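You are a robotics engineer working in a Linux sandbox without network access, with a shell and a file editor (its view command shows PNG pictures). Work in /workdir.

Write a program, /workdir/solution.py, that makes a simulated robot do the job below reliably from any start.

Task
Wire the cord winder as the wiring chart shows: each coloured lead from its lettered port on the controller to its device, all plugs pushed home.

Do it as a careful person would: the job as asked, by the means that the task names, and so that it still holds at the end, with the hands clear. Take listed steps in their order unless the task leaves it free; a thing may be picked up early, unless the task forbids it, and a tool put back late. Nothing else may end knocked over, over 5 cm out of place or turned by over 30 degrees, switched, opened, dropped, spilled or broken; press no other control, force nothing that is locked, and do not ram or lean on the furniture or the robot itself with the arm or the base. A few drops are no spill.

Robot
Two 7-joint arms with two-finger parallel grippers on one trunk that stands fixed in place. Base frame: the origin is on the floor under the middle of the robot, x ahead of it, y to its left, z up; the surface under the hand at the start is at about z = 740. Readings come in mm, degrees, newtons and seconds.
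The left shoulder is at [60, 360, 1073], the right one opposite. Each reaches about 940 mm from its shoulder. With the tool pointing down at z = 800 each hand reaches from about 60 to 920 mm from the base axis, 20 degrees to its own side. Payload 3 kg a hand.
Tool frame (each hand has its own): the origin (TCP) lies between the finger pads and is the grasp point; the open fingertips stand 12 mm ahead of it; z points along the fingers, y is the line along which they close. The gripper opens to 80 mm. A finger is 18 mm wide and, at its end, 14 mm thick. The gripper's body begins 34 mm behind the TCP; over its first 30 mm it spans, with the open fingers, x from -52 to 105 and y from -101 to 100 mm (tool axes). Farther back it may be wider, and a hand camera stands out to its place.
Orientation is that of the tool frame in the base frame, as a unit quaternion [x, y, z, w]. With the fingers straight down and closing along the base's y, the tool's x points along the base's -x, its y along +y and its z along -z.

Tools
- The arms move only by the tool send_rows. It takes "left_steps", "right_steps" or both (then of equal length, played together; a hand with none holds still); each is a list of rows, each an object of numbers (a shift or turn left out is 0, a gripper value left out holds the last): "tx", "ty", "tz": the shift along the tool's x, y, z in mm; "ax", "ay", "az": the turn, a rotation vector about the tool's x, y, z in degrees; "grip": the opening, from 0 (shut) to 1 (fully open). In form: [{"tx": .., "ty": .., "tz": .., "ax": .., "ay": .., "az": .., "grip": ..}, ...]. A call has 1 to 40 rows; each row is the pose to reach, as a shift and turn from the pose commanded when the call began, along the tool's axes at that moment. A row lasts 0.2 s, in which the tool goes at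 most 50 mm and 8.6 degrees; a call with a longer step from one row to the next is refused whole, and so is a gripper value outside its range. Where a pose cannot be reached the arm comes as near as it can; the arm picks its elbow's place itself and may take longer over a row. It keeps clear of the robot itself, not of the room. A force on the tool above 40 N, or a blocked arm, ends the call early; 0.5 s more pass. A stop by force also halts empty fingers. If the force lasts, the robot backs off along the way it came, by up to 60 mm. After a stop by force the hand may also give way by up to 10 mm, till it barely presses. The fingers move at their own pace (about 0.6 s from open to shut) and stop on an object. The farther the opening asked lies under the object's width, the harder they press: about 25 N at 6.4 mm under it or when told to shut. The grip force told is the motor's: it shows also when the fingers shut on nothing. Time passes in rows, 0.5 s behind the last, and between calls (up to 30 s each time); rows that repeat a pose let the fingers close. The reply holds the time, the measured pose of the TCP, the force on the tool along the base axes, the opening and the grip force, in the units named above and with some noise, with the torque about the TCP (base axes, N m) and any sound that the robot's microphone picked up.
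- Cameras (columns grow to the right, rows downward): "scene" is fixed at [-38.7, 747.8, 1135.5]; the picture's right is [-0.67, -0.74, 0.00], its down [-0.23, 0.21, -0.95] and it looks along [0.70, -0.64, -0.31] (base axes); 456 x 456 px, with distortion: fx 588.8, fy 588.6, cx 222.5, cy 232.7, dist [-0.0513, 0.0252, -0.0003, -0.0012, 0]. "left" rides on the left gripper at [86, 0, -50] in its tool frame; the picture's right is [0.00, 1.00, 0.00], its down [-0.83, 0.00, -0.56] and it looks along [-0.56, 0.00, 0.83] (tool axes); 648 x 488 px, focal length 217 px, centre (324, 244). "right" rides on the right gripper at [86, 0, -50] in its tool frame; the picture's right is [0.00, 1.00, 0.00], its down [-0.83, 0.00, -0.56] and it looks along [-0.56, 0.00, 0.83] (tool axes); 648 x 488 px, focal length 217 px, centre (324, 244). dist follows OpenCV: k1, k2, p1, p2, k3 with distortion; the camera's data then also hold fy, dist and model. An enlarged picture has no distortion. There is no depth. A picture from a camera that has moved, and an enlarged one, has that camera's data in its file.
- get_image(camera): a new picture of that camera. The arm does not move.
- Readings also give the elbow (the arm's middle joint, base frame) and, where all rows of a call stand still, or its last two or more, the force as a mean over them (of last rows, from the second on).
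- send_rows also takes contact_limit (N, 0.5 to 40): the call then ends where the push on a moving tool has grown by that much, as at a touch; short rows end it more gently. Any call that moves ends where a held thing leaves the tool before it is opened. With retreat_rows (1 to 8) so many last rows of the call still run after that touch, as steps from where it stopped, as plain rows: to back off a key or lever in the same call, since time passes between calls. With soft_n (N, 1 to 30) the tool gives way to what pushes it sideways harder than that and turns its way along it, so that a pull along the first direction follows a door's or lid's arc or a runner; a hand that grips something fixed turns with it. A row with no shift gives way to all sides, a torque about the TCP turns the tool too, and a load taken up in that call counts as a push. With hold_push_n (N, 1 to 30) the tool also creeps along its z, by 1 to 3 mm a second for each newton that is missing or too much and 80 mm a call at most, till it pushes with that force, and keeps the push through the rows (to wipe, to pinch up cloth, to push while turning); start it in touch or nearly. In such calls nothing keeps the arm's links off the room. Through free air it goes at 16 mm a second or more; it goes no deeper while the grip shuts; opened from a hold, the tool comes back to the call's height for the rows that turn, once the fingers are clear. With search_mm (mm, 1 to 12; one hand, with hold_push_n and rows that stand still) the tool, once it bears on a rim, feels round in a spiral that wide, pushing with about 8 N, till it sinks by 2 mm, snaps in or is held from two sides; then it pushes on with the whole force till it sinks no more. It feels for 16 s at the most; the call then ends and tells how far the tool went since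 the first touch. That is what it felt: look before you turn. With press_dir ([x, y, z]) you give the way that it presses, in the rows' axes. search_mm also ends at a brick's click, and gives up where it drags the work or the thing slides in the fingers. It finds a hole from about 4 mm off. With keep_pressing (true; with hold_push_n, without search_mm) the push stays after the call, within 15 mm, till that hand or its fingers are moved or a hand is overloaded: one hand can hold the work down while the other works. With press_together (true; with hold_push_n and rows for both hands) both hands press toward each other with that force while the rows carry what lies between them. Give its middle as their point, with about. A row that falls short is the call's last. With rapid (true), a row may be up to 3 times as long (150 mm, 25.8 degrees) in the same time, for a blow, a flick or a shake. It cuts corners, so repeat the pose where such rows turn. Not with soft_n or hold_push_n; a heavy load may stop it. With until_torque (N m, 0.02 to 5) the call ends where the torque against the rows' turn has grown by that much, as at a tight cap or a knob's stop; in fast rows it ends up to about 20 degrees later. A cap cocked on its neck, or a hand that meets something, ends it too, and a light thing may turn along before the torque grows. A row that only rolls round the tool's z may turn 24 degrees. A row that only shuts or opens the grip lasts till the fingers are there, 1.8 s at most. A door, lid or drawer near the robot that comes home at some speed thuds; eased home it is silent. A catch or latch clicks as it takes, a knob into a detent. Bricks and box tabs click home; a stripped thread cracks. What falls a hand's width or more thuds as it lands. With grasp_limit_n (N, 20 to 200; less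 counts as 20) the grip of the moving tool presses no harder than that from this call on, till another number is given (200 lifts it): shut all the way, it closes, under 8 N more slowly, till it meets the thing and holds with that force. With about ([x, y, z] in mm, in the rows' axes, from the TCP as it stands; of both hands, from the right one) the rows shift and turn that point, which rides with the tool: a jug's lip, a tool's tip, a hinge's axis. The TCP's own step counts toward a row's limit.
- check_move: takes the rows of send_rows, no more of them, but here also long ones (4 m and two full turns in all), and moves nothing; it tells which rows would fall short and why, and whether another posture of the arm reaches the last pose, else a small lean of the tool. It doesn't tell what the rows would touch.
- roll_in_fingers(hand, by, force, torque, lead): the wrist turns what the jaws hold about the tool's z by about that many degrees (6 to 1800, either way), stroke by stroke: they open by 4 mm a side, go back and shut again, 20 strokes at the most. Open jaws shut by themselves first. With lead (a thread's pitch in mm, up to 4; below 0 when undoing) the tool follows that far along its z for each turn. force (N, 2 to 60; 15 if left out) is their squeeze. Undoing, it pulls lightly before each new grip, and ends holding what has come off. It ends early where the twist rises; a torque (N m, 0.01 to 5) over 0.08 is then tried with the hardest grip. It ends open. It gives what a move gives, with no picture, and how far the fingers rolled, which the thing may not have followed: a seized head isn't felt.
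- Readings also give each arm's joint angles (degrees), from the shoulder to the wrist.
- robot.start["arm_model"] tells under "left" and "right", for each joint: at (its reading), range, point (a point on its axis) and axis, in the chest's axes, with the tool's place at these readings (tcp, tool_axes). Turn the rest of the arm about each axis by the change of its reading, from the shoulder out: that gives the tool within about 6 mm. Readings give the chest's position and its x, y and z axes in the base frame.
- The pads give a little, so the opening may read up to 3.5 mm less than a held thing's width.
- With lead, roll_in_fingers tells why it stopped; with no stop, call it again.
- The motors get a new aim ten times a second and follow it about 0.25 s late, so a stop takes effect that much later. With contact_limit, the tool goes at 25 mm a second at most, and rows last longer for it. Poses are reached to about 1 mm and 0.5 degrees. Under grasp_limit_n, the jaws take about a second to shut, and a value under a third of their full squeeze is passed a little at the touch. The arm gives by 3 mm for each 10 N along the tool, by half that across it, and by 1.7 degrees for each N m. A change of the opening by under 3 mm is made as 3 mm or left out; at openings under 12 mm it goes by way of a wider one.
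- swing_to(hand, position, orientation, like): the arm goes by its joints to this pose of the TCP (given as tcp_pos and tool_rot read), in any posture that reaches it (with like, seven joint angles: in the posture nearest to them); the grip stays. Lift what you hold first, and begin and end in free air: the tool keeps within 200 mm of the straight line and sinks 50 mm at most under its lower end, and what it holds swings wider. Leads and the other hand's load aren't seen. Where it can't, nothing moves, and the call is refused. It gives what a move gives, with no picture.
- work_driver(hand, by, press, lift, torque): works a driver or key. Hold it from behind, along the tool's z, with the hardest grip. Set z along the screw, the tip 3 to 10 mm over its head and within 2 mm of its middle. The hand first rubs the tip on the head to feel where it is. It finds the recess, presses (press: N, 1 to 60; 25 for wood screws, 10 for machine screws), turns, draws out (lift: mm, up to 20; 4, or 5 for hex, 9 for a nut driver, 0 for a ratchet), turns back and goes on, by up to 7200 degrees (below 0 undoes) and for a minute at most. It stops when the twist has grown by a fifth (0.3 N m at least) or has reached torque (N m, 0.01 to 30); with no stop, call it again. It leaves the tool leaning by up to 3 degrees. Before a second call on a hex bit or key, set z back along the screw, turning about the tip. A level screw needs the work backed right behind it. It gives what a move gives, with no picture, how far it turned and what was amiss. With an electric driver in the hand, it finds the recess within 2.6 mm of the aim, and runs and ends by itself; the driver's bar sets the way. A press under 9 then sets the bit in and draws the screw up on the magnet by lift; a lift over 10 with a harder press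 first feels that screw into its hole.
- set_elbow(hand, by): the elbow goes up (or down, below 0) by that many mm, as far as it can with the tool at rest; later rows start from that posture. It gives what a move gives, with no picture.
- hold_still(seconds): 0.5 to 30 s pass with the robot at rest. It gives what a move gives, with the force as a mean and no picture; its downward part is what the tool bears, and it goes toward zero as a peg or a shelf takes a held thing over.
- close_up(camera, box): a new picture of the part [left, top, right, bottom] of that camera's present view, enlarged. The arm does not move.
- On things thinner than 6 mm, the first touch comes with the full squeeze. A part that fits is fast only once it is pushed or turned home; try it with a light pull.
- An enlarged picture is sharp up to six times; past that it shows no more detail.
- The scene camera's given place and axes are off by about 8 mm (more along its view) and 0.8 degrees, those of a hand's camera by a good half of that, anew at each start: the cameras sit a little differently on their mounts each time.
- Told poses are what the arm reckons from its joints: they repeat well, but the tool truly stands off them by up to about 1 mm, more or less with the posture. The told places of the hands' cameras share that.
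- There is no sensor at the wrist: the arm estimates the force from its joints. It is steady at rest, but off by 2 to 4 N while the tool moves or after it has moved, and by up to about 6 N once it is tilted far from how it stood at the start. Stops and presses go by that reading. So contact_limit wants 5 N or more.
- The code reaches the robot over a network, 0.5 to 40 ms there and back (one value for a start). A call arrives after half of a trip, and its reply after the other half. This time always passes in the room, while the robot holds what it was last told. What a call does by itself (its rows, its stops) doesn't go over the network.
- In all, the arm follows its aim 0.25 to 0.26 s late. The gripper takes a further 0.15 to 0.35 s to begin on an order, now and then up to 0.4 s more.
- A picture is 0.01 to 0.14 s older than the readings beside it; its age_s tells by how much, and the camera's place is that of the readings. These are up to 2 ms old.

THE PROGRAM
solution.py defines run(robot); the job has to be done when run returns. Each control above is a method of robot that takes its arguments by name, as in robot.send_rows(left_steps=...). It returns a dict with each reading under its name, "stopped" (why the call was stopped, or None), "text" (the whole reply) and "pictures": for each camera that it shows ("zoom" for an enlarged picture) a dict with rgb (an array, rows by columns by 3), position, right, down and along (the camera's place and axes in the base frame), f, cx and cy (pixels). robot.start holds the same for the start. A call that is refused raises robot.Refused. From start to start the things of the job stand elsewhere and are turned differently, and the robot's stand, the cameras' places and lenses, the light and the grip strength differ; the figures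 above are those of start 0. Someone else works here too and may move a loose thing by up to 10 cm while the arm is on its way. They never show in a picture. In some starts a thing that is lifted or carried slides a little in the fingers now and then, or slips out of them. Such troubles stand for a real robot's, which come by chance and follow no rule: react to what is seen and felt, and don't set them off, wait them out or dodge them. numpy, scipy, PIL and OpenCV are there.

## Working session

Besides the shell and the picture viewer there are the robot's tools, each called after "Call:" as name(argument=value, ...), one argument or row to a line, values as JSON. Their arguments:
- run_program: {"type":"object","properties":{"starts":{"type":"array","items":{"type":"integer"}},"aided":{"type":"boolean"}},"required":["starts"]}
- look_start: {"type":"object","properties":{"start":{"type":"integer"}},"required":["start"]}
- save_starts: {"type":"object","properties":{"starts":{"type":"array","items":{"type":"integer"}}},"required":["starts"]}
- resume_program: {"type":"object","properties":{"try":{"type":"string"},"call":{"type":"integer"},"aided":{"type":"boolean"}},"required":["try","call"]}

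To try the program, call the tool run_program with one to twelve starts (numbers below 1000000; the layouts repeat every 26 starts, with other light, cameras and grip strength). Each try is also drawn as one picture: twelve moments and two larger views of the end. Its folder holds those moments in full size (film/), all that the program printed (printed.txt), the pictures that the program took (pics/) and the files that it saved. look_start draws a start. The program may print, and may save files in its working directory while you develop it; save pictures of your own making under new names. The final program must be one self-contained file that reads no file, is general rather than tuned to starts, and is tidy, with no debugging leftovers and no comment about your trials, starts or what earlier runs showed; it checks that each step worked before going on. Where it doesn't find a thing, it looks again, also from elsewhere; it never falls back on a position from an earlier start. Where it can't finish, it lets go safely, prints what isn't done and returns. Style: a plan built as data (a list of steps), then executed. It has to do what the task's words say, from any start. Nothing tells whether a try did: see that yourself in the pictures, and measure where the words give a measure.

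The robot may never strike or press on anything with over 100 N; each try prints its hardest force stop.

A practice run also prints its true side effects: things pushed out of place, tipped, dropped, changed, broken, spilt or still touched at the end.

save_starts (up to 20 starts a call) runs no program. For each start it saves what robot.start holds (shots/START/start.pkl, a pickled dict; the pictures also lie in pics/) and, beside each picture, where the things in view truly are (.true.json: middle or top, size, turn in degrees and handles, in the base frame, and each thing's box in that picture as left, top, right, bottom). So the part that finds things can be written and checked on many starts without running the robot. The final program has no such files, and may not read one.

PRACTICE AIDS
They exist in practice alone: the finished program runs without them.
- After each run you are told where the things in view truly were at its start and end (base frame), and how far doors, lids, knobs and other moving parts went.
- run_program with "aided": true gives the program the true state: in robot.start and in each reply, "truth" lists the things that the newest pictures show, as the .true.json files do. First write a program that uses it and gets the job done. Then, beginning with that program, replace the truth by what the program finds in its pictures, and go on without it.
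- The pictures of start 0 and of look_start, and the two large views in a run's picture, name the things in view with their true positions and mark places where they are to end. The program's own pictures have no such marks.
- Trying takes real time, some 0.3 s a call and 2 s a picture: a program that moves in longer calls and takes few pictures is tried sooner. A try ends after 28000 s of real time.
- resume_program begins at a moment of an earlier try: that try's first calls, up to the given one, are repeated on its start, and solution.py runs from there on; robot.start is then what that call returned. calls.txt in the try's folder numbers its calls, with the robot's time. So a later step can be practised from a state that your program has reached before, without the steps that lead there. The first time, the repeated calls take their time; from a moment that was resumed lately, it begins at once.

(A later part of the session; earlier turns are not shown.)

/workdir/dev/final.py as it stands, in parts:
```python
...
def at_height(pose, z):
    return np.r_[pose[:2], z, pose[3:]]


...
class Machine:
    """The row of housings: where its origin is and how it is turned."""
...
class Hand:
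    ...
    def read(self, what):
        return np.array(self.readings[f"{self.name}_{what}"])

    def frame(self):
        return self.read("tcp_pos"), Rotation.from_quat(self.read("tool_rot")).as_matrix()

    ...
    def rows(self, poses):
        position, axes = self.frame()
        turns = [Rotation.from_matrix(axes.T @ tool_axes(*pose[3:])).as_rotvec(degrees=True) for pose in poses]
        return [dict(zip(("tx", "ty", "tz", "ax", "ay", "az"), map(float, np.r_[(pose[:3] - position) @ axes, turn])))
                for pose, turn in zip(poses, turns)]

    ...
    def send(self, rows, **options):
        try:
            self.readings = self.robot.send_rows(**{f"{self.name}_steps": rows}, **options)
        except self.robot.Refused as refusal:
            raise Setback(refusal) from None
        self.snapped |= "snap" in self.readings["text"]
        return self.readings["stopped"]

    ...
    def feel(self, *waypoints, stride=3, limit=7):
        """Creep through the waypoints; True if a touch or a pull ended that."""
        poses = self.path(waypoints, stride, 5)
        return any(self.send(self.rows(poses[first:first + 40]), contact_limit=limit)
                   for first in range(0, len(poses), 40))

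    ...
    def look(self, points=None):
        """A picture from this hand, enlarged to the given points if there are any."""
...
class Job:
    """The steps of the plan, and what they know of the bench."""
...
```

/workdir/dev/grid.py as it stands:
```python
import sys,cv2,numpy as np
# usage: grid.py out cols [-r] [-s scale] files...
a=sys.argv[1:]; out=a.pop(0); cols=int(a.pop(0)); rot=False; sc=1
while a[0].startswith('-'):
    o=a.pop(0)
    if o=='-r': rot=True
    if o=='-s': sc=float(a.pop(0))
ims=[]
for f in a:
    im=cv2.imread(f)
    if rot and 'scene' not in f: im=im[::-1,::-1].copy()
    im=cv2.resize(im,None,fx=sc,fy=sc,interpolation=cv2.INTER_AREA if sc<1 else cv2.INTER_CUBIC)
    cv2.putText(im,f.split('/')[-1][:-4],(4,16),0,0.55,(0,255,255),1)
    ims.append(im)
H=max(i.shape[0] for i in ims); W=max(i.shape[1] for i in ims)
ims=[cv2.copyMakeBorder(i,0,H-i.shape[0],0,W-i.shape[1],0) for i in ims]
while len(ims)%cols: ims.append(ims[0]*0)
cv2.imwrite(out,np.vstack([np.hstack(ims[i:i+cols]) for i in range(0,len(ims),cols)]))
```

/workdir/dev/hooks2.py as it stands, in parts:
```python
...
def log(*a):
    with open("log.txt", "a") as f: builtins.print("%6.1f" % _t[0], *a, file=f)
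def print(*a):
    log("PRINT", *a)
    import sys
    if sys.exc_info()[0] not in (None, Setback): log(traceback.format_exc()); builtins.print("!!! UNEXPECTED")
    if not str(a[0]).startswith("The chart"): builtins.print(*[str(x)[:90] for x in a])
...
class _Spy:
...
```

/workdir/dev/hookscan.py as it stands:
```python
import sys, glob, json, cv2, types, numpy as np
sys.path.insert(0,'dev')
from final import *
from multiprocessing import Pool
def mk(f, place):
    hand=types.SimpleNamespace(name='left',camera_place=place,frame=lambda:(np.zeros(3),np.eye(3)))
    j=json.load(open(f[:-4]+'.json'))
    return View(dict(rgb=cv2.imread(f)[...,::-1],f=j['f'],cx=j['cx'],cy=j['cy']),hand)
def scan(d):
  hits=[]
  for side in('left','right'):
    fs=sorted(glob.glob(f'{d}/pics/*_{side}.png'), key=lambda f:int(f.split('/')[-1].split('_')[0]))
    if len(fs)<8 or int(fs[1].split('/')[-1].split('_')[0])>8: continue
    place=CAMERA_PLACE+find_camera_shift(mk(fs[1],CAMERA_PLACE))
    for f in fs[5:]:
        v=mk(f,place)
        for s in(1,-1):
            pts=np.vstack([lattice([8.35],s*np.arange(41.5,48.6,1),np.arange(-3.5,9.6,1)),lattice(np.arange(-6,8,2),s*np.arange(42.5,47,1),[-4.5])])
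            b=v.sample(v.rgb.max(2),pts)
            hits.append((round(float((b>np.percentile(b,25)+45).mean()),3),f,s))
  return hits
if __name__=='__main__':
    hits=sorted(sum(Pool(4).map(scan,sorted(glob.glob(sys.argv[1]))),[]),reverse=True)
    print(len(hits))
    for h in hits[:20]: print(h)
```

```bash
cd /workdir; grep -vE "grip |fit_held|aim |leads_over|MISS" runs/044_start285/log.txt | cut -c1-170 | head -120; ls runs/044_start285
```

```text
   0.0 ORDER ['B', 'D', 'sensor', 'lamp', 'motor', 'A', 'counter', 'C']
  22.1 chart [('C', 'red', 'motor'), ('A', 'yellow', 'lamp'), ('B', 'blue', 'counter'), ('D', 'white', 'sensor')]
  22.1 PRINT The chart shows the red lead from C to the motor.
  22.1 PRINT The chart shows the yellow lead from A to the lamp.
  22.1 PRINT The chart shows the blue lead from B to the counter.
  22.1 PRINT The chart shows the white lead from D to the sensor.
  42.7    hooked_finger  20.9 -> 0 
  53.1    hooked_finger  20.7 -> 0 
  62.9 advance B {} == map01 j3 [1, -2]
  62.9 plug_in left B <blue [569.2 228.1] 129 l0.98> 
  75.4    come_down left <blue [569.2 228.1] 129 l0.98>  21 -> <blue [567.8 229.4] 129 l0.74> [572.4 223.9 756.7 129.2  24.9]
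 115.4    drive left [667.1 -37.3 789.4  -0.1  25.1] [-0.7  0.   1.1] 24 ((0, 0.50), (0, 0.50)) -> True snapped True
 123.0    hooked_finger  27.7 -> 0 
 128.7 advance D {} == map02 j3 [0, -2]
 128.7 shift <white [ 627.6 -411.7] -86 l0.93> 
 137.4    come_down right <white [ 627.6 -411.7] -86 l0.93>  42 -> <white [ 625.9 -411. ] -87 l0.94> [ 621.8 -412.3  762.6    2.8   15.4]
 153.5    hooked_finger  42.0 -> 0 
 154.9 advance D {} == map03 j3 [0, 5]
 154.9 plug_in right D <white [ 567.1 -412.5] -86 l0.93> 
 166.3    come_down right <white [ 567.1 -412.5] -86 l0.93>  21 -> <white [ 566.2 -413.1] -86 l0.74> [ 565.2 -405.8  756.5  -85.8   24.9]
 205.3    drive right [ 666.4 -129.7  789.3   -0.1   24.9] [-1.9  1.6 -0.8] 24 ((0, 0.50), (0, 0.50)) -> True snapped True
 212.4    hooked_finger  27.7 -> 0 
 215.5 advance C {} == map04 j3 [1, 3]
 215.5 shift <red [685.9  71.7] 90 l0.93> 
 215.5 tow <red [685.9  71.7] 90 l0.93> 
 215.5 PRINT connect sensor - the red lead cannot be reached where it lies
 215.5 advance C {} == map05 j3 [1, 3]
 215.5 shift <red [685.6  71.7] 90 l0.93> 
 215.5 tow <red [685.6  71.7] 90 l0.93> 
 215.5 PRINT connect sensor - the red lead cannot be reached where it lies
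 215.5 advance sensor {} == map06 j3 [1, 3]
 215.5 shift <red [685.6  71.6] 90 l0.93> 
 215.5 tow <red [685.6  71.6] 90 l0.93> 
 215.5 PRINT connect sensor - the red lead cannot be reached where it lies
 215.5 advance C {} == map07 j3 [1, 3]
 215.5 shift <red [685.5  71.6] 90 l0.93> 
 215.5 tow <red [685.5  71.6] 90 l0.93> 
 215.5 PRINT connect sensor - the red lead cannot be reached where it lies
 215.5 advance sensor {} == map08 j3 [1, 3]
 215.5 shift <red [685.6  71.7] 90 l0.93> 
 215.5 tow <red [685.6  71.7] 90 l0.93> 
 215.5 PRINT connect sensor - the red lead cannot be reached where it lies
 215.5 advance lamp {} == map09 j3 [1, 3]
 215.5 shift <yellow [658.3 342.6] 84 l0.93> 
 235.6    come_down left <yellow [658.3 342.6] 84 l0.93>  42 -> <yellow [658.1 342.7] 85 l0.99> [654.5 344.3 763.3  -5.1  15.1]
 252.9    hooked_finger  42.0 -> 0 
 254.4 advance lamp {} == map10 j3 [6, 3]
 254.4 plug_in left lamp <yellow [573.5 354. ] 85 l0.91> 
 264.6    come_down left <yellow [573.5 354. ] 85 l0.91>  21 -> <yellow [572.6 353.7] 86 l0.75> [572.2 347.  756.4  86.   25.1]
 290.8    drive left [667.5 240.1 789.1  -0.1  24.2] [-0.7  0.1 -0.6] 24 ((0, 0.50), (0, 0.50)) -> True snapped True
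 298.4    hooked_finger  27.7 -> 0 
 299.9 advance motor {} == map11 j3 [21, 3]
 299.9 shift <red [ 666.2 -462.7] -88 l0.96> 
 309.0    come_down right <red [ 666.2 -462.7] -88 l0.96>  42 -> <red [ 665.2 -462. ] -89 l0.99> [ 661.1 -462.7  762.8    0.3   14.7]
 326.5    hooked_finger  42.0 -> 0 
 328.1 advance motor {} == map12 j3 [21, 10]
 328.1 plug_in right motor <red [ 568.4 -462.3] -87 l0.95> 
 338.5    come_down right <red [ 568.4 -462.3] -87 l0.95>  21 -> <red [ 567.5 -463.3] -87 l0.76> [ 567.8 -456.2  757.3  -87.5   25.1]
 365.4    drive right [ 666.3 -380.2  789.6   -0.1   24.5] [-2.1  2.1  0.6] 24 ((0, 0.50), (0, 0.50)) -> True snapped True
 372.9    hooked_finger  27.7 -> 0 
 376.9 advance A {'white': np.False_} == map13 j3 [21, 0]
 376.9 shift <red [681.2  68.2] 78 l0.96> 
 386.2    come_down left <red [681.2  68.2] 78 l0.96>  42 -> <red [679.3  70.4] 77 l1.00> [672.2  70.5 762.7  -2.9  14.9]
 405.6    hooked_finger  42.2 -> 0 
 407.3 advance A {'red': np.False_} == map14 j3 [10, 0]
 407.3 shift <yellow [ 604.6 -194.1] -102 l0.88> 
 416.3    come_down right <yellow [ 604.6 -194.1] -102 l0.88>  42 -> <yellow [ 603.8 -194.8] -100 l0.99> [ 599.7 -193.9  763.    -9.8   15.2]
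 431.7    hooked_finger  42.0 -> 0 
 433.3 advance A {} == map15 j3 [10, 5]
 433.3 plug_in right A <yellow [ 560.3 -228. ] -96 l0.92> 
 445.6    come_down right <yellow [ 560.3 -228. ] -96 l0.92>  21 -> <yellow [ 559.  -228.5] -96 l0.26> [ 560.3 -221.7  758.6  -96.4   25.5]
 478.2    drive right [666.6   8.3 790.8  -0.1  25.5] [-2.2  3.   0.1] 24 ((0, 0.50), (0, 0.50)) -> True snapped True
 485.5    hooked_finger  27.5 -> 0 
 489.9 advance counter {} == map16 j3 [10, -29]
 489.9 shift <blue [ 635.5 -299.8] -112 l0.94> 
 499.0    come_down right <blue [ 635.5 -299.8] -112 l0.94>  42 -> <blue [ 635.2 -300.4] -112 l0.99> [ 631.8 -298.9  762.6  -21.6   15. ]
 515.5    hooked_finger  42.0 -> 0 
 516.8 advance counter {} == map17 j3 [10, -8]
 516.8 plug_in right counter <blue [ 541.9 -275.1] -128 l0.95> 
 528.4    come_down right <blue [ 541.9 -275.1] -128 l0.95>  21 -> <blue [ 539.8 -276.3] -129 l0.76> [ 543.7 -271.5  756.2 -128.6   24.9]
 563.6    drive right [ 666.8 -245.7  788.8   -0.1   25.4] [-2.2  1.8  0.7] 24 ((0, 0.50), (0, 0.50)) -> True snapped True
 571.4    hooked_finger  27.7 -> 0 
 572.9 advance C {'blue': np.False_} == map18 j3 [10, -25]
 572.9 plug_in right C <red [493.4  68.5] 132 l0.95> 
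 587.8    come_down right <red [493.4  68.5] 132 l0.95>  21 -> <red [490.8  69.2] 133 l0.75> [495.5  64.1 756.9 132.9  24.9]
 614.5    drive right [666.8 -83.6 789.6  -0.1  25.2] [-2.9  1.1  0.7] 24 ((0, 0.50), (0, 0.50)) -> True snapped True
 622.3    hooked_finger  27.7 -> 0 
 629.3 advance sensor {} == map19 j3 [10, -4]
 629.3 plug_in left sensor <white [576.3 130.8] 94 l0.90> 
 640.3    come_down left <white [576.3 130.8] 94 l0.90>  21 -> <white [575.5 132.2] 94 l0.71> [576.4 125.5 758.9  93.5  25.2]
 673.0    drive left [668.4 119.8 791.7  -0.1  24.3] [-1.2  0.4 -1.1] 24 ((0, 0.50), (0, 0.50)) -> True snapped True
 680.4    hooked_finger  27.5 -> 0 
 682.0    seated_gap  blue [688.  -37.8 780. ] [ 1. -0.  0.] -> -1.00 
 682.0    seated_gap  white [ 687.9 -129.8  780. ] [ 1. -0.  0.] -> -1.00 
 682.0    seated_gap  white [688.3 119.2 780. ] [ 1. -0.  0.] -> -1.00 
 682.0    seated_gap  yellow [688.5 239.2 780. ] [ 1. -0.  0.] -> 0.50 
 682.0    seated_gap  red [ 687.5 -380.8  780. ] [ 1. -0.  0.] -> 0.50 
 682.0    seated_gap  yellow [688.1   8.2 780. ] [ 1. -0.  0.] -> -0.50 
 682.0    seated_gap  blue [ 687.7 -245.8  780. ] [ 1. -0.  0.] -> -0.50 
 682.0    seated_gap  red [688.  -83.8 780. ] [ 1. -0.  0.] -> -0.50 
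 683.3 PRINT All eight plugs are home.
calls.txt
film
film.png
log.txt
map01_B.jpg
map02_D.jpg
map03_D.jpg
map04_C.jpg
map05_C.jpg
map06_sensor.jpg
map07_C.jpg
map08_sensor.jpg
map09_lamp.jpg
map10_lamp.jpg
map11_motor.jpg
map12_motor.jpg
map13_A.jpg
map14_A.jpg
map15_A.jpg
map16_counter.jpg
map17_counter.jpg
map18_C.jpg
map19_sensor.jpg
pics
printed.txt
solution.py
```

View /workdir/runs/044_start285/map04_C.jpg

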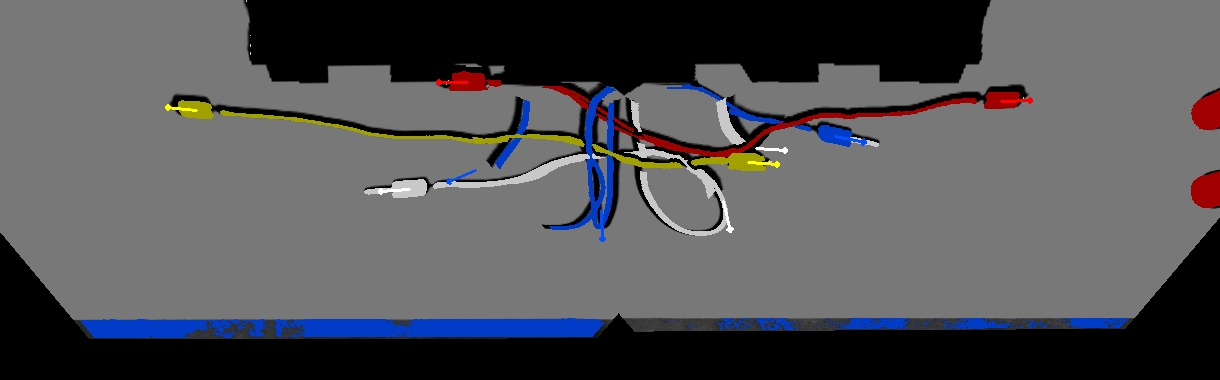

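```bash
cd /workdir; awk '$1>520 && $1<800' runs/044_start260/log.txt | grep -vE "fit_held|leads_over|MISS" | cut -c1-190 | head -80; ls runs/044_start260/pics | wc -l; grep -n "stop" runs/044_start260/calls.txt | head -30
```

```text
 524.3 haul_in blue 
 536.8    grip left 0 -> 2.80 
 544.6    grip left 32 -> 31.50 
 551.1    hooked_finger  31.8 -> 0 
 556.7 advance counter {'red': np.True_} == map11 j3 [28, -1]
 556.7 uncover <blue [ 554.7 -185.5] -128 l0.64> red 
 568.9    grip right 0 -> 3.10 
 575.9    grip right 32 -> 31.80 
 580.2    hooked_finger  31.8 -> -1 
 591.1    hooked_finger  31.8 -> -1 
 604.9    hooked_finger  31.8 -> -1 
 613.4    stopped stopped in row 8 (right hand): the force on the tool changed by as much as was asked; the commanded pose now l
 619.7    hooked_finger  31.8 -> -1 
 626.0    stopped stopped in row 29 (right hand): the force on the tool passed its limit at 40 N (the readings are from after th
 627.1    stopped stopped in row 2 (right hand): the force on the tool changed by as much as was asked; the commanded pose now l
 635.7 advance counter {} == map12 j3 [28, 2]
 635.7 shift <blue [ 500.7 -158.7] -147 l0.96> 
 646.1    come_down right <blue [ 500.7 -158.7] -147 l0.96>  42 -> <blue [ 498.6 -158.3] -144 l0.97> [ 496.3 -155.8  763.4  -54.3   15.1]
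 647.4    grip right 0 -> 29.00 
 656.1    grip right 42 -> 42.00 
 660.4    hooked_finger  42.0 -> 0 
 661.9 advance counter {} == map13 j3 [28, -2]
 661.9 plug_in right counter <blue [ 491.  -128.1] -130 l0.94> 
 674.1    come_down right <blue [ 491.  -128.1] -130 l0.94>  21 -> <blue [ 487.8 -128.2] -130 l0.69> [ 492.5 -122.6  757.3 -129.7   25.1]
 675.0    grip right 0 -> 13.60 
 689.6    aim right counter [11.3  0.   5.2] -> [667.2 -94.6 790.    0.   26.6] 
 706.5    drive right [667.2 -94.6 790.    0.   26.6] [0.4 1.1 0.9] 24 ((0, 0.50), (0, 0.50)) -> True snapped True
 708.0    grip right 28 -> 27.60 
 714.0    hooked_finger  27.6 -> 0 
 718.7 advance lamp {'blue': np.False_} == map14 j3 [28, 0]
 718.7 shift <yellow [551.2 187.4] 78 l0.92> 
 728.9    come_down left <yellow [551.2 187.4] 78 l0.92>  42 -> <yellow [548.6 185.6] 78 l0.99> [544.3 185.7 762.7 -12.2  15.3]
 730.4    grip left 0 -> 29.00 
 739.8    grip left 42 -> 42.00 
 744.1    hooked_finger  42.0 -> 0 
 745.9 advance lamp {} == map15 j3 [28, 0]
 745.9 plug_in left lamp <yellow [483.9 239.3] 82 l0.94> 
 758.2    come_down left <yellow [483.9 239.3] 82 l0.94>  21 -> <yellow [481.1 238.6] 82 l0.74> [480.2 232.1 755.8  82.1  25.1]
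 759.4    grip left 0 -> 13.60 
 776.6    aim left lamp [11.2  0.   4.9] -> [666.4 389.1 790.6   0.   23.3] 
 786.4    drive left [666.4 389.1 790.6   0.   23.3] [-3.1  1.4 -0.4] 24 ((0, 0.50), (0, 0.50)) -> True snapped True
 787.9    grip left 28 -> 27.60 
 794.0    hooked_finger  27.6 -> 0 
 795.5 advance motor {} == map16 j3 [26, 0]
 795.5 plug_in right motor <red [ 595.9 -147.5] -20 l0.98> 
272
```

```bash
cd /workdir; awk '$0 ~ /./' runs/044_start260/calls.txt | cut -c1-200 | sed -n 1,3p; grep -nE "\b(56[0-9]|57[0-9]|58[0-9]|59[0-9]|60[0-9]|61[0-9]|62[0-9]|63[0-6])\.[0-9]" runs/044_start260/calls.txt | cut -c1-160 | head -70; ls runs/044_start260/pics | grep png | sed -n 50,100p | tr '\n' ' '
```

```text
1 1.8 s send_rows
2 1.8 s get_image
3 4.8 s send_rows
370:370 562.2 s send_rows
371:371 566.1 s send_rows
372:372 568.9 s send_rows
373:373 574.8 s send_rows
374:374 575.9 s send_rows
375:375 580.2 s send_rows
376:376 580.2 s get_image
377:377 584.3 s send_rows
378:378 586.2 s send_rows
379:379 591.1 s send_rows
380:380 591.2 s get_image
381:381 596.1 s send_rows
382:382 598.6 s send_rows
383:383 604.9 s send_rows
384:384 604.9 s get_image
385:385 611.3 s send_rows
386:386 613.4 s send_rows
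387:387 619.7 s send_rows
388:388 619.7 s get_image
389:389 626.0 s send_rows
390:390 627.1 s send_rows
391:391 633.2 s send_rows
392:392 635.7 s send_rows
393:393 635.7 s get_image
394:394 635.7 s get_image
194_zoom.png 223_left.png 226_left.png 227_right.png 228_zoom.png 233_zoom.png 241_zoom.png 268_right.png 273_left.png 274_right.png 275_zoom.png 276_zoom.png 277_zoom.png 283_zoom.png 292_right.png 294_left.png 295_right.png 296_zoom.png 297_zoom.png 298_zoom.png 303_zoom.png 312_zoom.png 329_right.png 333_left.png 334_right.png 335_zoom.png 336_zoom.png 343_zoom.png 350_right.png 352_left.png 353_right.png 354_zoom.png 355_zoom.png 360_zoom.png 368_zoom.png 372_zoom.png 376_zoom.png 384_right.png 386_left.png 387_right.png 390_left.png 391_right.png 401_left.png 405_left.png 406_right.png 407_zoom.png 408_zoom.png 418_right.png 422_right.png 427_right.png 431_right.png 
```

```bash
cd /workdir; ls runs/044_start260/pics | grep png | sed -n 95,115p | tr '\n' ' '; python dev/grid.py dev/g.png 3 -r runs/044_start260/pics/{406_right,418_right,422_right,427_right,431_right}.png; ls runs/044_start260/*.jpg
```

```text
407_zoom.png 408_zoom.png 418_right.png 422_right.png 427_right.png 431_right.png 437_left.png 438_right.png 439_zoom.png 445_zoom.png 453_right.png 455_left.png 456_right.png 457_zoom.png 462_zoom.png 469_zoom.png 495_right.png 498_left.png 499_right.png 500_zoom.png 507_zoom.png runs/044_start260/map01_B.jpg
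runs/044_start260/map02_C.jpg
runs/044_start260/map03_C.jpg
runs/044_start260/map04_lamp.jpg
runs/044_start260/map05_sensor.jpg
runs/044_start260/map06_D.jpg
runs/044_start260/map07_A.jpg
runs/044_start260/map08_A.jpg
runs/044_start260/map09_motor.jpg
runs/044_start260/map10_motor.jpg
runs/044_start260/map11_counter.jpg
runs/044_start260/map12_counter.jpg
runs/044_start260/map13_counter.jpg
runs/044_start260/map14_lamp.jpg
runs/044_start260/map15_lamp.jpg
runs/044_start260/map16_motor.jpg
```

View /workdir/dev/g.png

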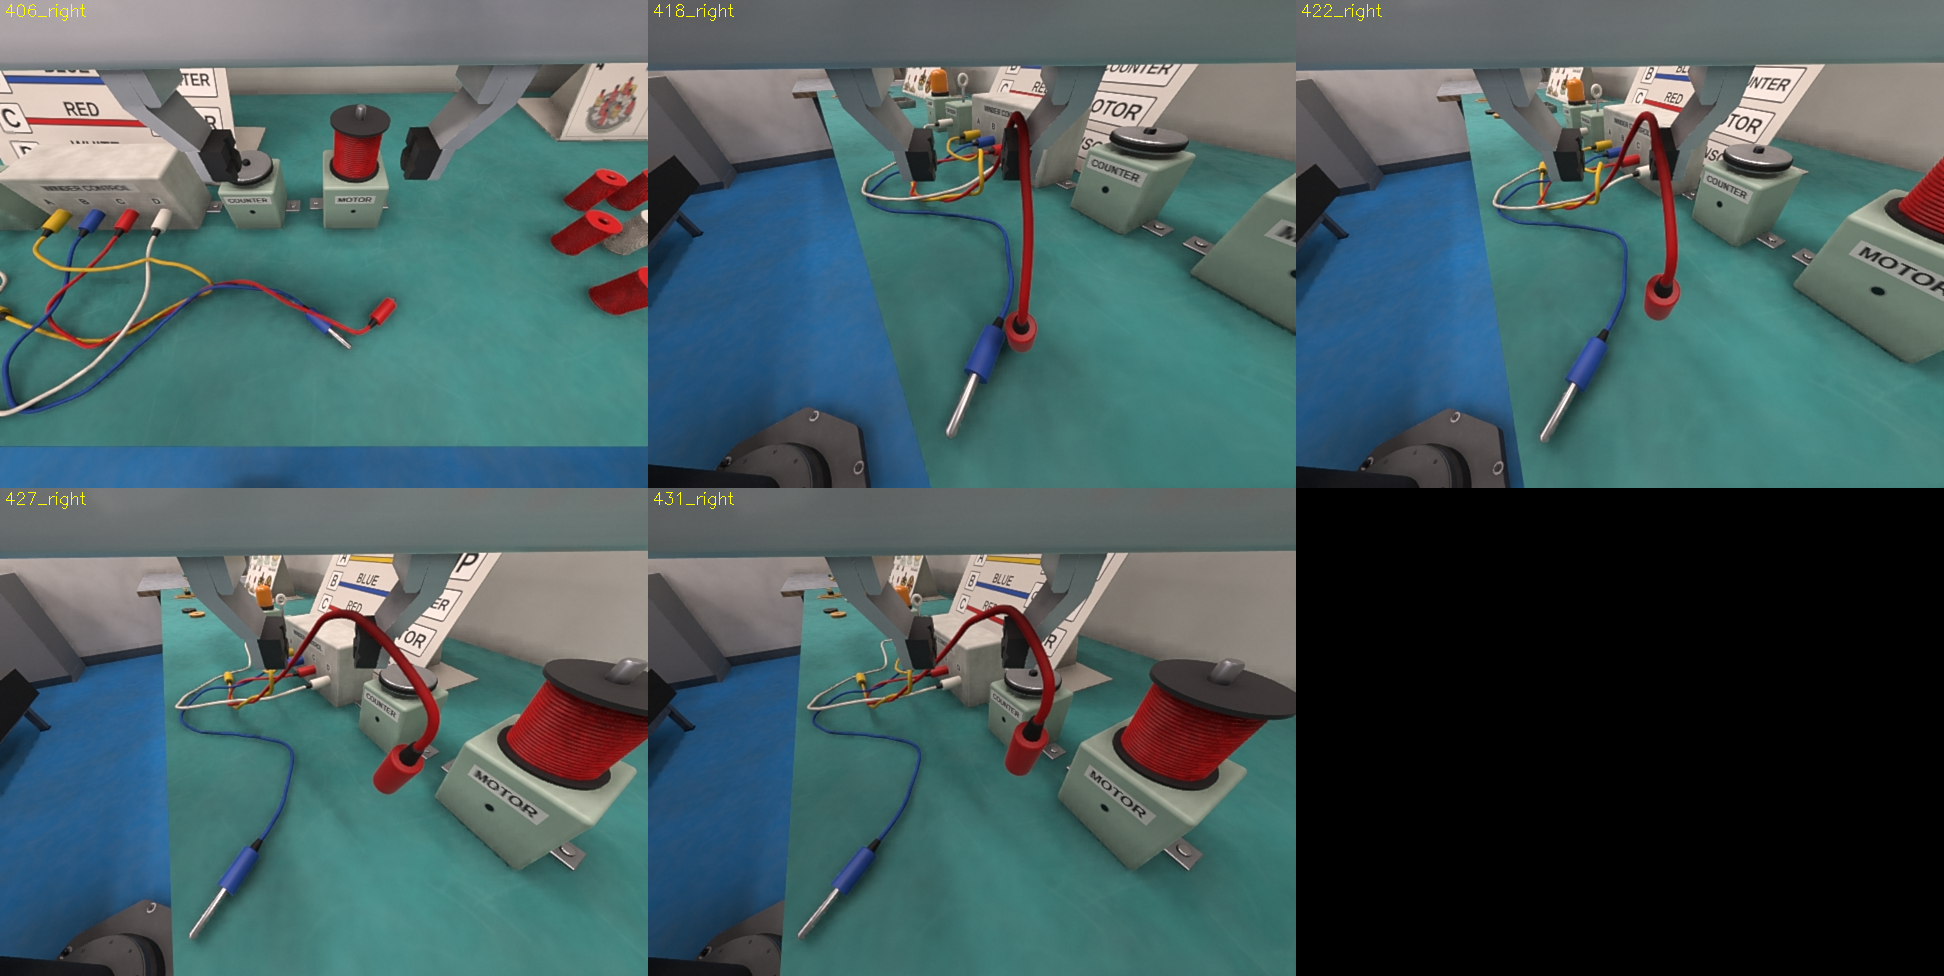

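```bash
cd /workdir; ls dev/*.py dev/*.sh | tr '\n' ' '; echo; cat dev/build.sh; cat dev/hooks2.py | head -120; ls runs | tail -30 | tr '\n' ' '; grep -l "hooked" runs/03[5-9]*/printed.txt runs/04[0-3]*/printed.txt runs/03[5-9]*/log.txt runs/04[0-3]*/log.txt 2>/dev/null
```

```text
dev/aimtest.py dev/brief.sh dev/build.sh dev/chart.py dev/col.py dev/cover.py dev/data.py dev/e10.py dev/e2.py dev/e3.py dev/e4.py dev/e5.py dev/e6.py dev/e7.py dev/e8.py dev/e9.py dev/explore1.py dev/final.py dev/fing.py dev/fing2.py dev/fk.py dev/gauge.py dev/grid.py dev/head.py dev/head_v3.py dev/head_v4.py dev/holes1.py dev/hooks.py dev/hooks2.py dev/hookscan.py dev/hookscan2.py dev/hooktest.py dev/job.py dev/job_v3.py dev/job_v4.py dev/main.py dev/main_v2.py dev/meas1.py dev/ml.py dev/mont.py dev/overs.py dev/p1_base.py dev/p2.py dev/pinchfit.py dev/pv.py dev/resumed.py dev/sv.py dev/tmpl.py dev/tr.py dev/xlib.py 
#!/bin/bash
cd /workdir; cat dev/final.py dev/hooks2.py $1 > solution.py; python -c "import solution" && echo built


# ---- development hooks (wrappers only)
import traceback, builtins
np.set_printoptions(precision=1, suppress=True, linewidth=200)
_n, _t, _truth = [0], [0.0], []
def log(*a):
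    with open("log.txt", "a") as f: builtins.print("%6.1f" % _t[0], *a, file=f)
def print(*a):
    log("PRINT", *a)
    import sys
    if sys.exc_info()[0] not in (None, Setback): log(traceback.format_exc()); builtins.print("!!! UNEXPECTED")
    if not str(a[0]).startswith("The chart"): builtins.print(*[str(x)[:90] for x in a])
def _show(v):
    if isinstance(v, Plug): return f"<{v.lead} {v.centre[:2]} {v.yaw:.0f} l{v.likeness:.2f}>"
    if isinstance(v, Hand): return v.name
    if isinstance(v, (tuple, list)): return "(" + ", ".join(map(_show, v)) + ")"
    if isinstance(v, float): return "%.2f" % v
    if callable(v) or isinstance(v, View): return ""
    return str(v)
def _trace(owner, name, before=True, after=False, extra=None):
    f = globals()[name] if owner is None else getattr(owner, name)
    def g(*a, **k):
        args = a if owner is None or owner is Hand else a[1:]
        if before: log(name, *map(_show, args), extra(*a) if extra else "")
        r = f(*a, **k)
        if after: log("   " + name, *([] if before else map(_show, args)), "->", _show(r), extra(*a) if extra and not before else "")
        return r
    globals().__setitem__(name, g) if owner is None else setattr(owner, name, g)
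for _name in ("shift", "tow", "uncover", "haul_in", "plug_in", "press_home", "take_out", "put_down"): _trace(Job, _name)
for _name in ("aim", "leads_over"): _trace(Job, _name, False, True)
_trace(Job, "come_down", False, True, lambda job, hand, *a: hand.pose())
_trace(Job, "drive", False, True, lambda job, hand, *a: f"snapped {hand.snapped}")
_trace(Hand, "grip", False, True)
for _name in ("fit_held_plug", "seated_gap"): _trace(None, _name, False, True)
_rows = chart_rows
def chart_rows(view):
    r = _rows(view); log("chart", r)
    if sorted(r) != [("A", "yellow", "lamp"), ("B", "blue", "counter"), ("C", "red", "motor"), ("D", "white", "sensor")]: builtins.print("!!! CHART MISREAD", r)
    return r
def _draw_map(job, name):
    m = job.map; _n[0] += 1
    im = np.repeat(((1 - m.taken[..., None]) * 120).astype(np.uint8), 3, 2)
    for lead, c in {"red": (0, 0, 160), "blue": (200, 60, 0), "yellow": (0, 160, 160), "white": (200, 200, 200)}.items(): im[m.leads[lead]] = c
    for p in m.plugs:
        o = m.machine.to_own(np.array([p.centre, p.centre + 30 * heading(p.yaw)]))[:, 1::-1] - [m.Y[0], m.X[0]]
        cv2.arrowedLine(im, *[tuple(int(x) for x in q) for q in o], {"red": (0, 0, 255), "blue": (255, 80, 0), "yellow": (0, 255, 255), "white": (255, 255, 255)}[p.lead], 2)
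    cv2.imwrite(f"map{_n[0]:02d}_{name}.jpg", im[::-1, ::-1])
    return f"== map{_n[0]:02d} j3 {[round(h.read('joint angles')[2]) for h in job.hands]}"
_trace(Job, "advance", extra=lambda job, socket, leads: _draw_map(job, socket))
class _Spy:
    def __init__(self, robot): self._r = robot
    def __getattr__(self, name):
        value = getattr(self._r, name)
        if name in ("start", "Refused"): return value
        def call(**kw):
            reply = value(**kw); _t[0] = reply.get("time", _t[0])
            if name == "get_image": _truth.append(reply.get("truth"))
            if reply.get("stopped") and kw.get("contact_limit", 0) >= 10: log("   stopped", reply["stopped"][:110])
            return reply
        return call
_run = run
def run(robot): _run(_Spy(robot))
_survey = Job.survey
def _checked_survey(self, *a):
    _survey(self, *a)
    if not _truth or not _truth[-1]: return
    things = [t for tr in _truth[-2:] for t in (tr["things"] if isinstance(tr, dict) else tr) if t["name"].endswith(" plug")]
    things = {(t["name"].split()[0], tuple(t["centre"])) for t in things if t["centre"][2] < 770 or t["centre"][0] < self.machine.origin[0] - 40}
    mine = {id(p): (p, p.centre + (PIN_LENGTH[p.lead] - 10) / 2 * heading(p.yaw)) for p in self.loose_plugs()}
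    for lead, c in things:
        near = [k for k, (p, m) in mine.items() if p.lead == lead and np.linalg.norm(m[:2] - c[:2]) < 7]
        if near: mine.pop(near[0])
        else: log("MISS", lead, c)
    for p, m in mine.values(): log("FALSE", _show(p))
Job.survey = _checked_survey
_trace(None, "hooked_finger", False, True)
036_start213 036_start214 036_start215 036_start216 036_start217 036_start218 036_start219 036_start220 036_start221 036_start222 037_start223 037_start228 038_start228 039_start25 040_start228 041_start25 042_start228 043_start25 044_start260 044_start261 044_start263 044_start264 044_start265 044_start266 044_start267 044_start268 044_start269 044_start277 044_start278 044_start285 runs/042_start228/printed.txt
runs/043_start25/printed.txt
runs/042_start228/log.txt
runs/043_start25/log.txt
```

```bash
cd /workdir; cat dev/resumed.py; cat dev/hooktest.py | head -40; for d in runs/04[0-3]*; do echo "== $d"; cat $d/printed.txt | cut -c1-200; head -3 $d/calls.txt; wc -l $d/calls.txt; tail -22 $d/solution.py | head -22; done | head -150
```

```text
def resumed(robot, d, filled):
    """A Job set up from an earlier try's log."""
    import re
    text = open(d + "/log.txt").read()
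    line = next(l for l in text.splitlines() if l.startswith("Machine"))
    arrays = [np.array([float(x) for x in a.split(",")]) for a in re.findall(r"array\(\[(.*?)\]\)", line)]
    job = Job(robot)
    job.machine = Machine(arrays[0], float(re.search(r"float64\((.*?)\)", line).group(1)))
    job.table = arrays[0][2] - SOCKET_HEIGHT
    for i, h in enumerate(job.hands): h.camera_place, h.camera_swivel = arrays[1 + 2 * i], arrays[2 + 2 * i]
    job.filled, job.home = set(filled), set(filled)
    robot.start.setdefault("pictures", {})
    for h in job.hands:
        if h.name not in robot.start["pictures"]: robot.start["pictures"].update(robot.get_image(camera=h.name)["pictures"])
    return job
import sys; sys.path.insert(0,'dev')
from hookscan import *
src = open("dev/final.py").read().replace("    side = max((1, -1), key=cover)\n", "    side = max((1, -1), key=cover); OUT[:] = [cover(1), cover(-1), pad, shaft]\n")
ns = {"OUT": [], "__name__": "final"}; exec(src, ns)
def score(f, place, w):
    v = mk(f, np.array(place)); s = ns["hooked_finger"](v, w)
    return s, ns["OUT"][:], v
if __name__ == "__main__":
    L, R = [86.71, 3.46, -47.64], [80.2, -1.14, -43.97]
    ims = []
    for f, place, w in [("runs/040_start228/pics/700_left.png", L, 32.9), ("runs/038_start228/pics/701_left.png", L, 32.5), ("runs/038_start228/pics/709_left.png", L, 32.2),
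                        ("runs/041_start25/pics/563_right.png", R, 27.9), ("runs/041_start25/pics/566_right.png", R, 27.9), ("runs/022_start25/pics/564_right.png", R, 80)]:
        s, (a, b, pad, shaft), v = score(f, place, w)
        print(f, s, round(a, 3), round(b, 3))
        im = cv2.resize(cv2.imread(f), None, fx=3, fy=3, interpolation=cv2.INTER_CUBIC)
        for u in v.project((np.vstack([pad, shaft]) + [0, w / 2, 0]) * [1, -1, 1]): cv2.circle(im, tuple(int(3 * x + 1) for x in u), 1, (255, 0, 255), -1)
        for u in v.project((np.vstack([pad, shaft]) + [0, w / 2, 0])): cv2.circle(im, tuple(int(3 * x + 1) for x in u), 1, (255, 0, 255), -1)
        ims.append(im[::-1, ::-1][240:540, 560:1400])
    cv2.imwrite("dev/g.png", np.vstack([np.hstack(ims[i:i + 2]) for i in (0, 2, 4)]))
== runs/040_start228
   0.0 [652.6  94.9 760.5 -89.9  14.5]
 698.1    stopped stopped in row 23 (left hand): the force on the tool changed by as much as was asked; the commanded pose now l
 698.1    lift_clear left [652.6  94.9 887.3 -89.9  14.5] -> False 
 709.2    pad_cover  32.9 -> 0.00 
 709.2    lift_clear left [632.5 127.7 868.8 -90.1  14.5] -> True 

1 1.6 s send_rows
2 1.6 s get_image
3 3.8 s send_rows
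652 runs/040_start228/calls.txt
    if not _truth or not _truth[-1]: return
    things = [t for tr in _truth[-2:] for t in (tr["things"] if isinstance(tr, dict) else tr) if t["name"].endswith(" plug")]
    things = {(t["name"].split()[0], tuple(t["centre"])) for t in things if t["centre"][2] < 770 or t["centre"][0] < self.machine.origin[0] - 40}
    mine = {id(p): (p, p.centre + (PIN_LENGTH[p.lead] - 10) / 2 * heading(p.yaw)) for p in self.loose_plugs()}
    for lead, c in things:
        near = [k for k, (p, m) in mine.items() if p.lead == lead and np.linalg.norm(m[:2] - c[:2]) < 7]
        if near: mine.pop(near[0])
        else: log("MISS", lead, c)
    for p, m in mine.values(): log("FALSE", _show(p))
Job.survey = _checked_survey
_trace(None, "pad_cover", False, True)
_trace(Hand, "lift_clear", False, True)

def run(robot):
    left = robot.start["time"] < 750
    job = Job(_Spy(robot))
    job.machine = Machine(np.array([787.4, 290, 780] if left else [687.4, 240, 780]), 0.0)
    hand = job.hands[not left]
    hand.camera_place = np.array([86.71, 3.46, -47.64] if left else [80.2, -1.14, -43.97])
    log(hand.pose())
    job.rise(hand)
    builtins.print(open("log.txt").read())
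== runs/041_start25
   0.0 [ 628.9 -244.   816.3   -0.1   24.5]
 795.0    pad_cover  27.9 -> 0.05 
 795.0    lift_clear right [ 628.9 -244.   910.    -0.1   24.5] -> False 
 806.3    pad_cover  27.9 -> 0.00 
 806.3    lift_clear right [ 609.3 -208.6  910.    -0.1   24.6] -> True 

1 2.2 s send_rows
2 2.2 s get_image
3 4.3 s send_rows
514 runs/041_start25/calls.txt
    if not _truth or not _truth[-1]: return
    things = [t for tr in _truth[-2:] for t in (tr["things"] if isinstance(tr, dict) else tr) if t["name"].endswith(" plug")]
    things = {(t["name"].split()[0], tuple(t["centre"])) for t in things if t["centre"][2] < 770 or t["centre"][0] < self.machine.origin[0] - 40}
    mine = {id(p): (p, p.centre + (PIN_LENGTH[p.lead] - 10) / 2 * heading(p.yaw)) for p in self.loose_plugs()}
    for lead, c in things:
        near = [k for k, (p, m) in mine.items() if p.lead == lead and np.linalg.norm(m[:2] - c[:2]) < 7]
        if near: mine.pop(near[0])
        else: log("MISS", lead, c)
    for p, m in mine.values(): log("FALSE", _show(p))
Job.survey = _checked_survey
_trace(None, "pad_cover", False, True)
_trace(Hand, "lift_clear", False, True)

def run(robot):
    left = robot.start["time"] < 750
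    job = Job(_Spy(robot))
    job.machine = Machine(np.array([787.4, 290, 780] if left else [687.4, 240, 780]), 0.0)
    hand = job.hands[not left]
    hand.camera_place = np.array([86.71, 3.46, -47.64] if left else [80.2, -1.14, -43.97])
    log(hand.pose())
    job.rise(hand)
    builtins.print(open("log.txt").read())
== runs/042_start228
   0.0 [652.6  94.9 760.5 -89.9  14.5]
 698.2    stopped stopped in row 23 (left hand): the force on the tool changed by as much as was asked; the commanded pose now l
 698.2    hooked_finger  32.5 -> 1 
 710.2    stopped stopped in row 25 (left hand): the force on the tool changed by as much as was asked; the commanded pose now l
 710.2    hooked_finger  32.4 -> 1 
 724.0    hooked_finger  32.2 -> 0 

1 1.6 s send_rows
2 1.6 s get_image
3 3.8 s send_rows
658 runs/042_start228/calls.txt
    _survey(self, *a)
    if not _truth or not _truth[-1]: return
    things = [t for tr in _truth[-2:] for t in (tr["things"] if isinstance(tr, dict) else tr) if t["name"].endswith(" plug")]
    things = {(t["name"].split()[0], tuple(t["centre"])) for t in things if t["centre"][2] < 770 or t["centre"][0] < self.machine.origin[0] - 40}
    mine = {id(p): (p, p.centre + (PIN_LENGTH[p.lead] - 10) / 2 * heading(p.yaw)) for p in self.loose_plugs()}
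    for lead, c in things:
        near = [k for k, (p, m) in mine.items() if p.lead == lead and np.linalg.norm(m[:2] - c[:2]) < 7]
        if near: mine.pop(near[0])
        else: log("MISS", lead, c)
    for p, m in mine.values(): log("FALSE", _show(p))
Job.survey = _checked_survey
_trace(None, "hooked_finger", False, True)

def run(robot):
    left = robot.start["time"] < 750
    job = Job(_Spy(robot))
    job.machine = Machine(np.array([787.4, 290, 780] if left else [687.4, 240, 780]), 0.0)
    hand = job.hands[not left]
    hand.camera_place = np.array([86.71, 3.46, -47.64] if left else [80.2, -1.14, -43.97])
    log(hand.pose())
    job.rise(hand)
    builtins.print(open("log.txt").read())
== runs/043_start25
   0.0 [ 628.9 -244.   816.3   -0.1   24.5]
 795.0    hooked_finger  27.9 -> 1 
 806.4    hooked_finger  27.9 -> 0 

1 2.2 s send_rows
2 2.2 s get_image
3 4.3 s send_rows
515 runs/043_start25/calls.txt
    _survey(self, *a)
    if not _truth or not _truth[-1]: return
    things = [t for tr in _truth[-2:] for t in (tr["things"] if isinstance(tr, dict) else tr) if t["name"].endswith(" plug")]
    things = {(t["name"].split()[0], tuple(t["centre"])) for t in things if t["centre"][2] < 770 or t["centre"][0] < self.machine.origin[0] - 40}
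    mine = {id(p): (p, p.centre + (PIN_LENGTH[p.lead] - 10) / 2 * heading(p.yaw)) for p in self.loose_plugs()}
    for lead, c in things:
        near = [k for k, (p, m) in mine.items() if p.lead == lead and np.linalg.norm(m[:2] - c[:2]) < 7]
        if near: mine.pop(near[0])
        else: log("MISS", lead, c)
    for p, m in mine.values(): log("FALSE", _show(p))
Job.survey = _checked_survey
_trace(None, "hooked_finger", False, True)

def run(robot):
    left = robot.start["time"] < 750
    job = Job(_Spy(robot))
    job.machine = Machine(np.array([787.4, 290, 780] if left else [687.4, 240, 780]), 0.0)
    hand = job.hands[not left]
    hand.camera_place = np.array([86.71, 3.46, -47.64] if left else [80.2, -1.14, -43.97])
    log(hand.pose())
    job.rise(hand)
    builtins.print(open("log.txt").read())
```

```bash
cd /workdir; tail -14 runs/042_start228/calls.txt; tail -9 runs/043_start25/calls.txt; grep -E "seated_gap" runs/044_start260/log.txt | head -8; ls runs/044_start260/pics | head; cat runs/044_start260/pics/418_right.json | head -40
cat > dev/e11.py <<'EOF'


def tool_axes(yaw, tilt, roll=0):
    return Rotation.from_euler("ZYX", [yaw, -tilt, roll], degrees=True).as_matrix() @ np.diag([-1.0, 1.0, -1.0])

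def run(robot):
    job = Job(_Spy(robot))
    job.machine = Machine(np.array([687.4, 390, 780]), 0.0)
    hand = job.hands[1]
    start = hand.pose()
    log(start)
    hand.feel(at_height(start, 740 + 85), stride=5, limit=10)
    hand.look()
    pose = hand.pose()
    side = -1
    for roll in (20, 35, 50, 0):
        hand.send(hand.rows([np.r_[pose, side * r] for r in np.linspace(run.last, roll, 9)[1:]]), contact_limit=10)
        run.last = roll
        log(roll, hand.frame())
        hand.look()
    builtins.print(open("log.txt").read())
run.last = 0
EOF
dev/build.sh dev/e11.py
```

```text
645 684.0 s send_rows
646 685.8 s send_rows
647 691.6 s send_rows
648 693.0 s send_rows
649 698.2 s send_rows
650 698.2 s get_image
651 702.8 s send_rows
652 704.6 s send_rows
653 710.2 s send_rows
654 710.2 s get_image
655 715.4 s send_rows
656 717.7 s send_rows
657 724.0 s send_rows
658 724.1 s get_image
507 787.6 s send_rows
508 788.8 s send_rows
509 790.7 s send_rows
510 795.0 s send_rows
511 795.0 s get_image
512 799.8 s send_rows
513 801.7 s send_rows
514 806.4 s send_rows
515 806.4 s get_image
 839.8    seated_gap  white [688.4 269.7 780.3] [1. 0. 0.] -> -0.50 
 839.8    seated_gap  white [688.6  20.7 780.3] [1. 0. 0.] -> -1.00 
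 839.8    seated_gap  blue [688.6 -95.3 780.3] [1. 0. 0.] -> -0.50 
 839.8    seated_gap  yellow [688.4 389.7 780.3] [1. 0. 0.] -> 0.00 
 839.8    seated_gap  red [ 688.7 -230.3  780.3] [1. 0. 0.] -> 0.00 
 839.8    seated_gap  red [688.5  66.7 780.3] [1. 0. 0.] -> -1.00 
 839.8    seated_gap  yellow [688.5 158.7 780.3] [1. 0. 0.] -> -1.00 
 839.8    seated_gap  blue [688.5 112.7 780.3] [1. 0. 0.] -> -0.50 
000_left.json
000_left.png
000_right.json
000_right.png
000_scene.json
000_scene.png
002_left.json
002_left.png
004_right.json
004_right.png
{"position": [465.1, -202.6, 880.7], "right": [-0.8669, 0.4984, 0.0019], "down": [0.3255, 0.5634, 0.7594], "along": [0.3774, 0.659, -0.6507], "f": 217.1, "cx": 324.0, "cy": 244.0, "age_s": 0.055}built
```

Call:
resume_program(
  try="044_start260",
  call=374,
)

```text
start 260: the program ran to its end; ended at 588 s after 10 calls; force stops 0; side effects: red lead is still touched; picture: runs/045_start260/film.png
truly, at the start (base frame, mm): red lead middle [635.0, 146.0, 743.0]; red plug middle [626.0, 423.0, 747.0], turned 2.0 degrees; red plug middle [673.0, -124.0, 748.0], turned -144.0 degrees; blue lead middle [548.0, 95.0, 743.0]; blue plug middle [550.0, 382.0, 747.0], turned 1.0 degrees; blue plug middle [544.0, -194.0, 747.0], turned 1.0 degrees; yellow lead middle [618.0, 48.0, 744.0]; yellow plug middle [586.0, 323.0, 747.0], turned -174.0 degrees; yellow plug middle [654.0, -227.0, 747.0], turned 9.0 degrees; white lead middle [491.0, 153.0, 743.0]; white plug middle [492.0, 441.0, 747.0], turned 1.0 degrees; white plug middle [489.0, -135.0, 747.0], turned 175.0 degrees; wiring chart middle [889.0, 154.0, 873.0], turned -94.0 degrees
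truly, at the end (base frame, mm): red lead middle [553.0, -20.0, 781.0]; red plug middle [672.0, 67.0, 780.0], turned 87.0 degrees; red plug middle [503.0, -179.0, 760.0], turned -159.0 degrees; blue lead middle [545.0, 27.0, 750.0]; blue plug middle [682.0, 113.0, 780.0], turned -67.0 degrees; blue plug middle [490.0, -165.0, 748.0], turned 122.0 degrees; yellow lead middle [576.0, 55.0, 768.0]; yellow plug middle [562.0, 194.0, 748.0], turned 164.0 degrees; yellow plug middle [672.0, 159.0, 780.0], turned 88.0 degrees; white lead middle [552.0, 130.0, 755.0]; white plug middle [682.0, 270.0, 780.0], turned -91.0 degrees; white plug middle [682.0, 21.0, 780.0], turned 97.0 degrees; wiring chart middle [889.0, 154.0, 873.0], turned -94.0 degrees
   0.0 [ 512.3 -119.4  761.4   60.2   15.1]
 581.1 20 (array([ 512.4, -119.5,  825.3]), array([[-0.5, -0.8,  0.4],
       [-0.8,  0.5,  0. ],
       [-0.3, -0.3, -0.9]]))
 583.2 35 (array([ 511.4, -118.4,  824.2]), array([[-0.5, -0.6,  0.6],
       [-0.8,  0.5, -0.1],
       [-0.3, -0.6, -0.8]]))
 585.4 50 (array([ 512. , -119.5,  824.9]), array([[-0.5, -0.5,  0.7],
       [-0.8,  0.5, -0.2],
       [-0.3, -0.7, -0.6]]))
 587.5 0 (array([ 512.1, -120. ,  825.6]), array([[-0.5, -0.9,  0.1],
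       [-0.8,  0.5,  0.2],
       [-0.3, -0. , -1. ]]))
```

```bash
cd /workdir; ls runs/045_start260/pics | grep png | tail -6; python dev/grid.py dev/g.png 3 -r $(ls runs/045_start260/pics/*right.png | tail -5)
```

```text
419_right.png
421_right.png
423_right.png
425_right.png
427_right.png
```

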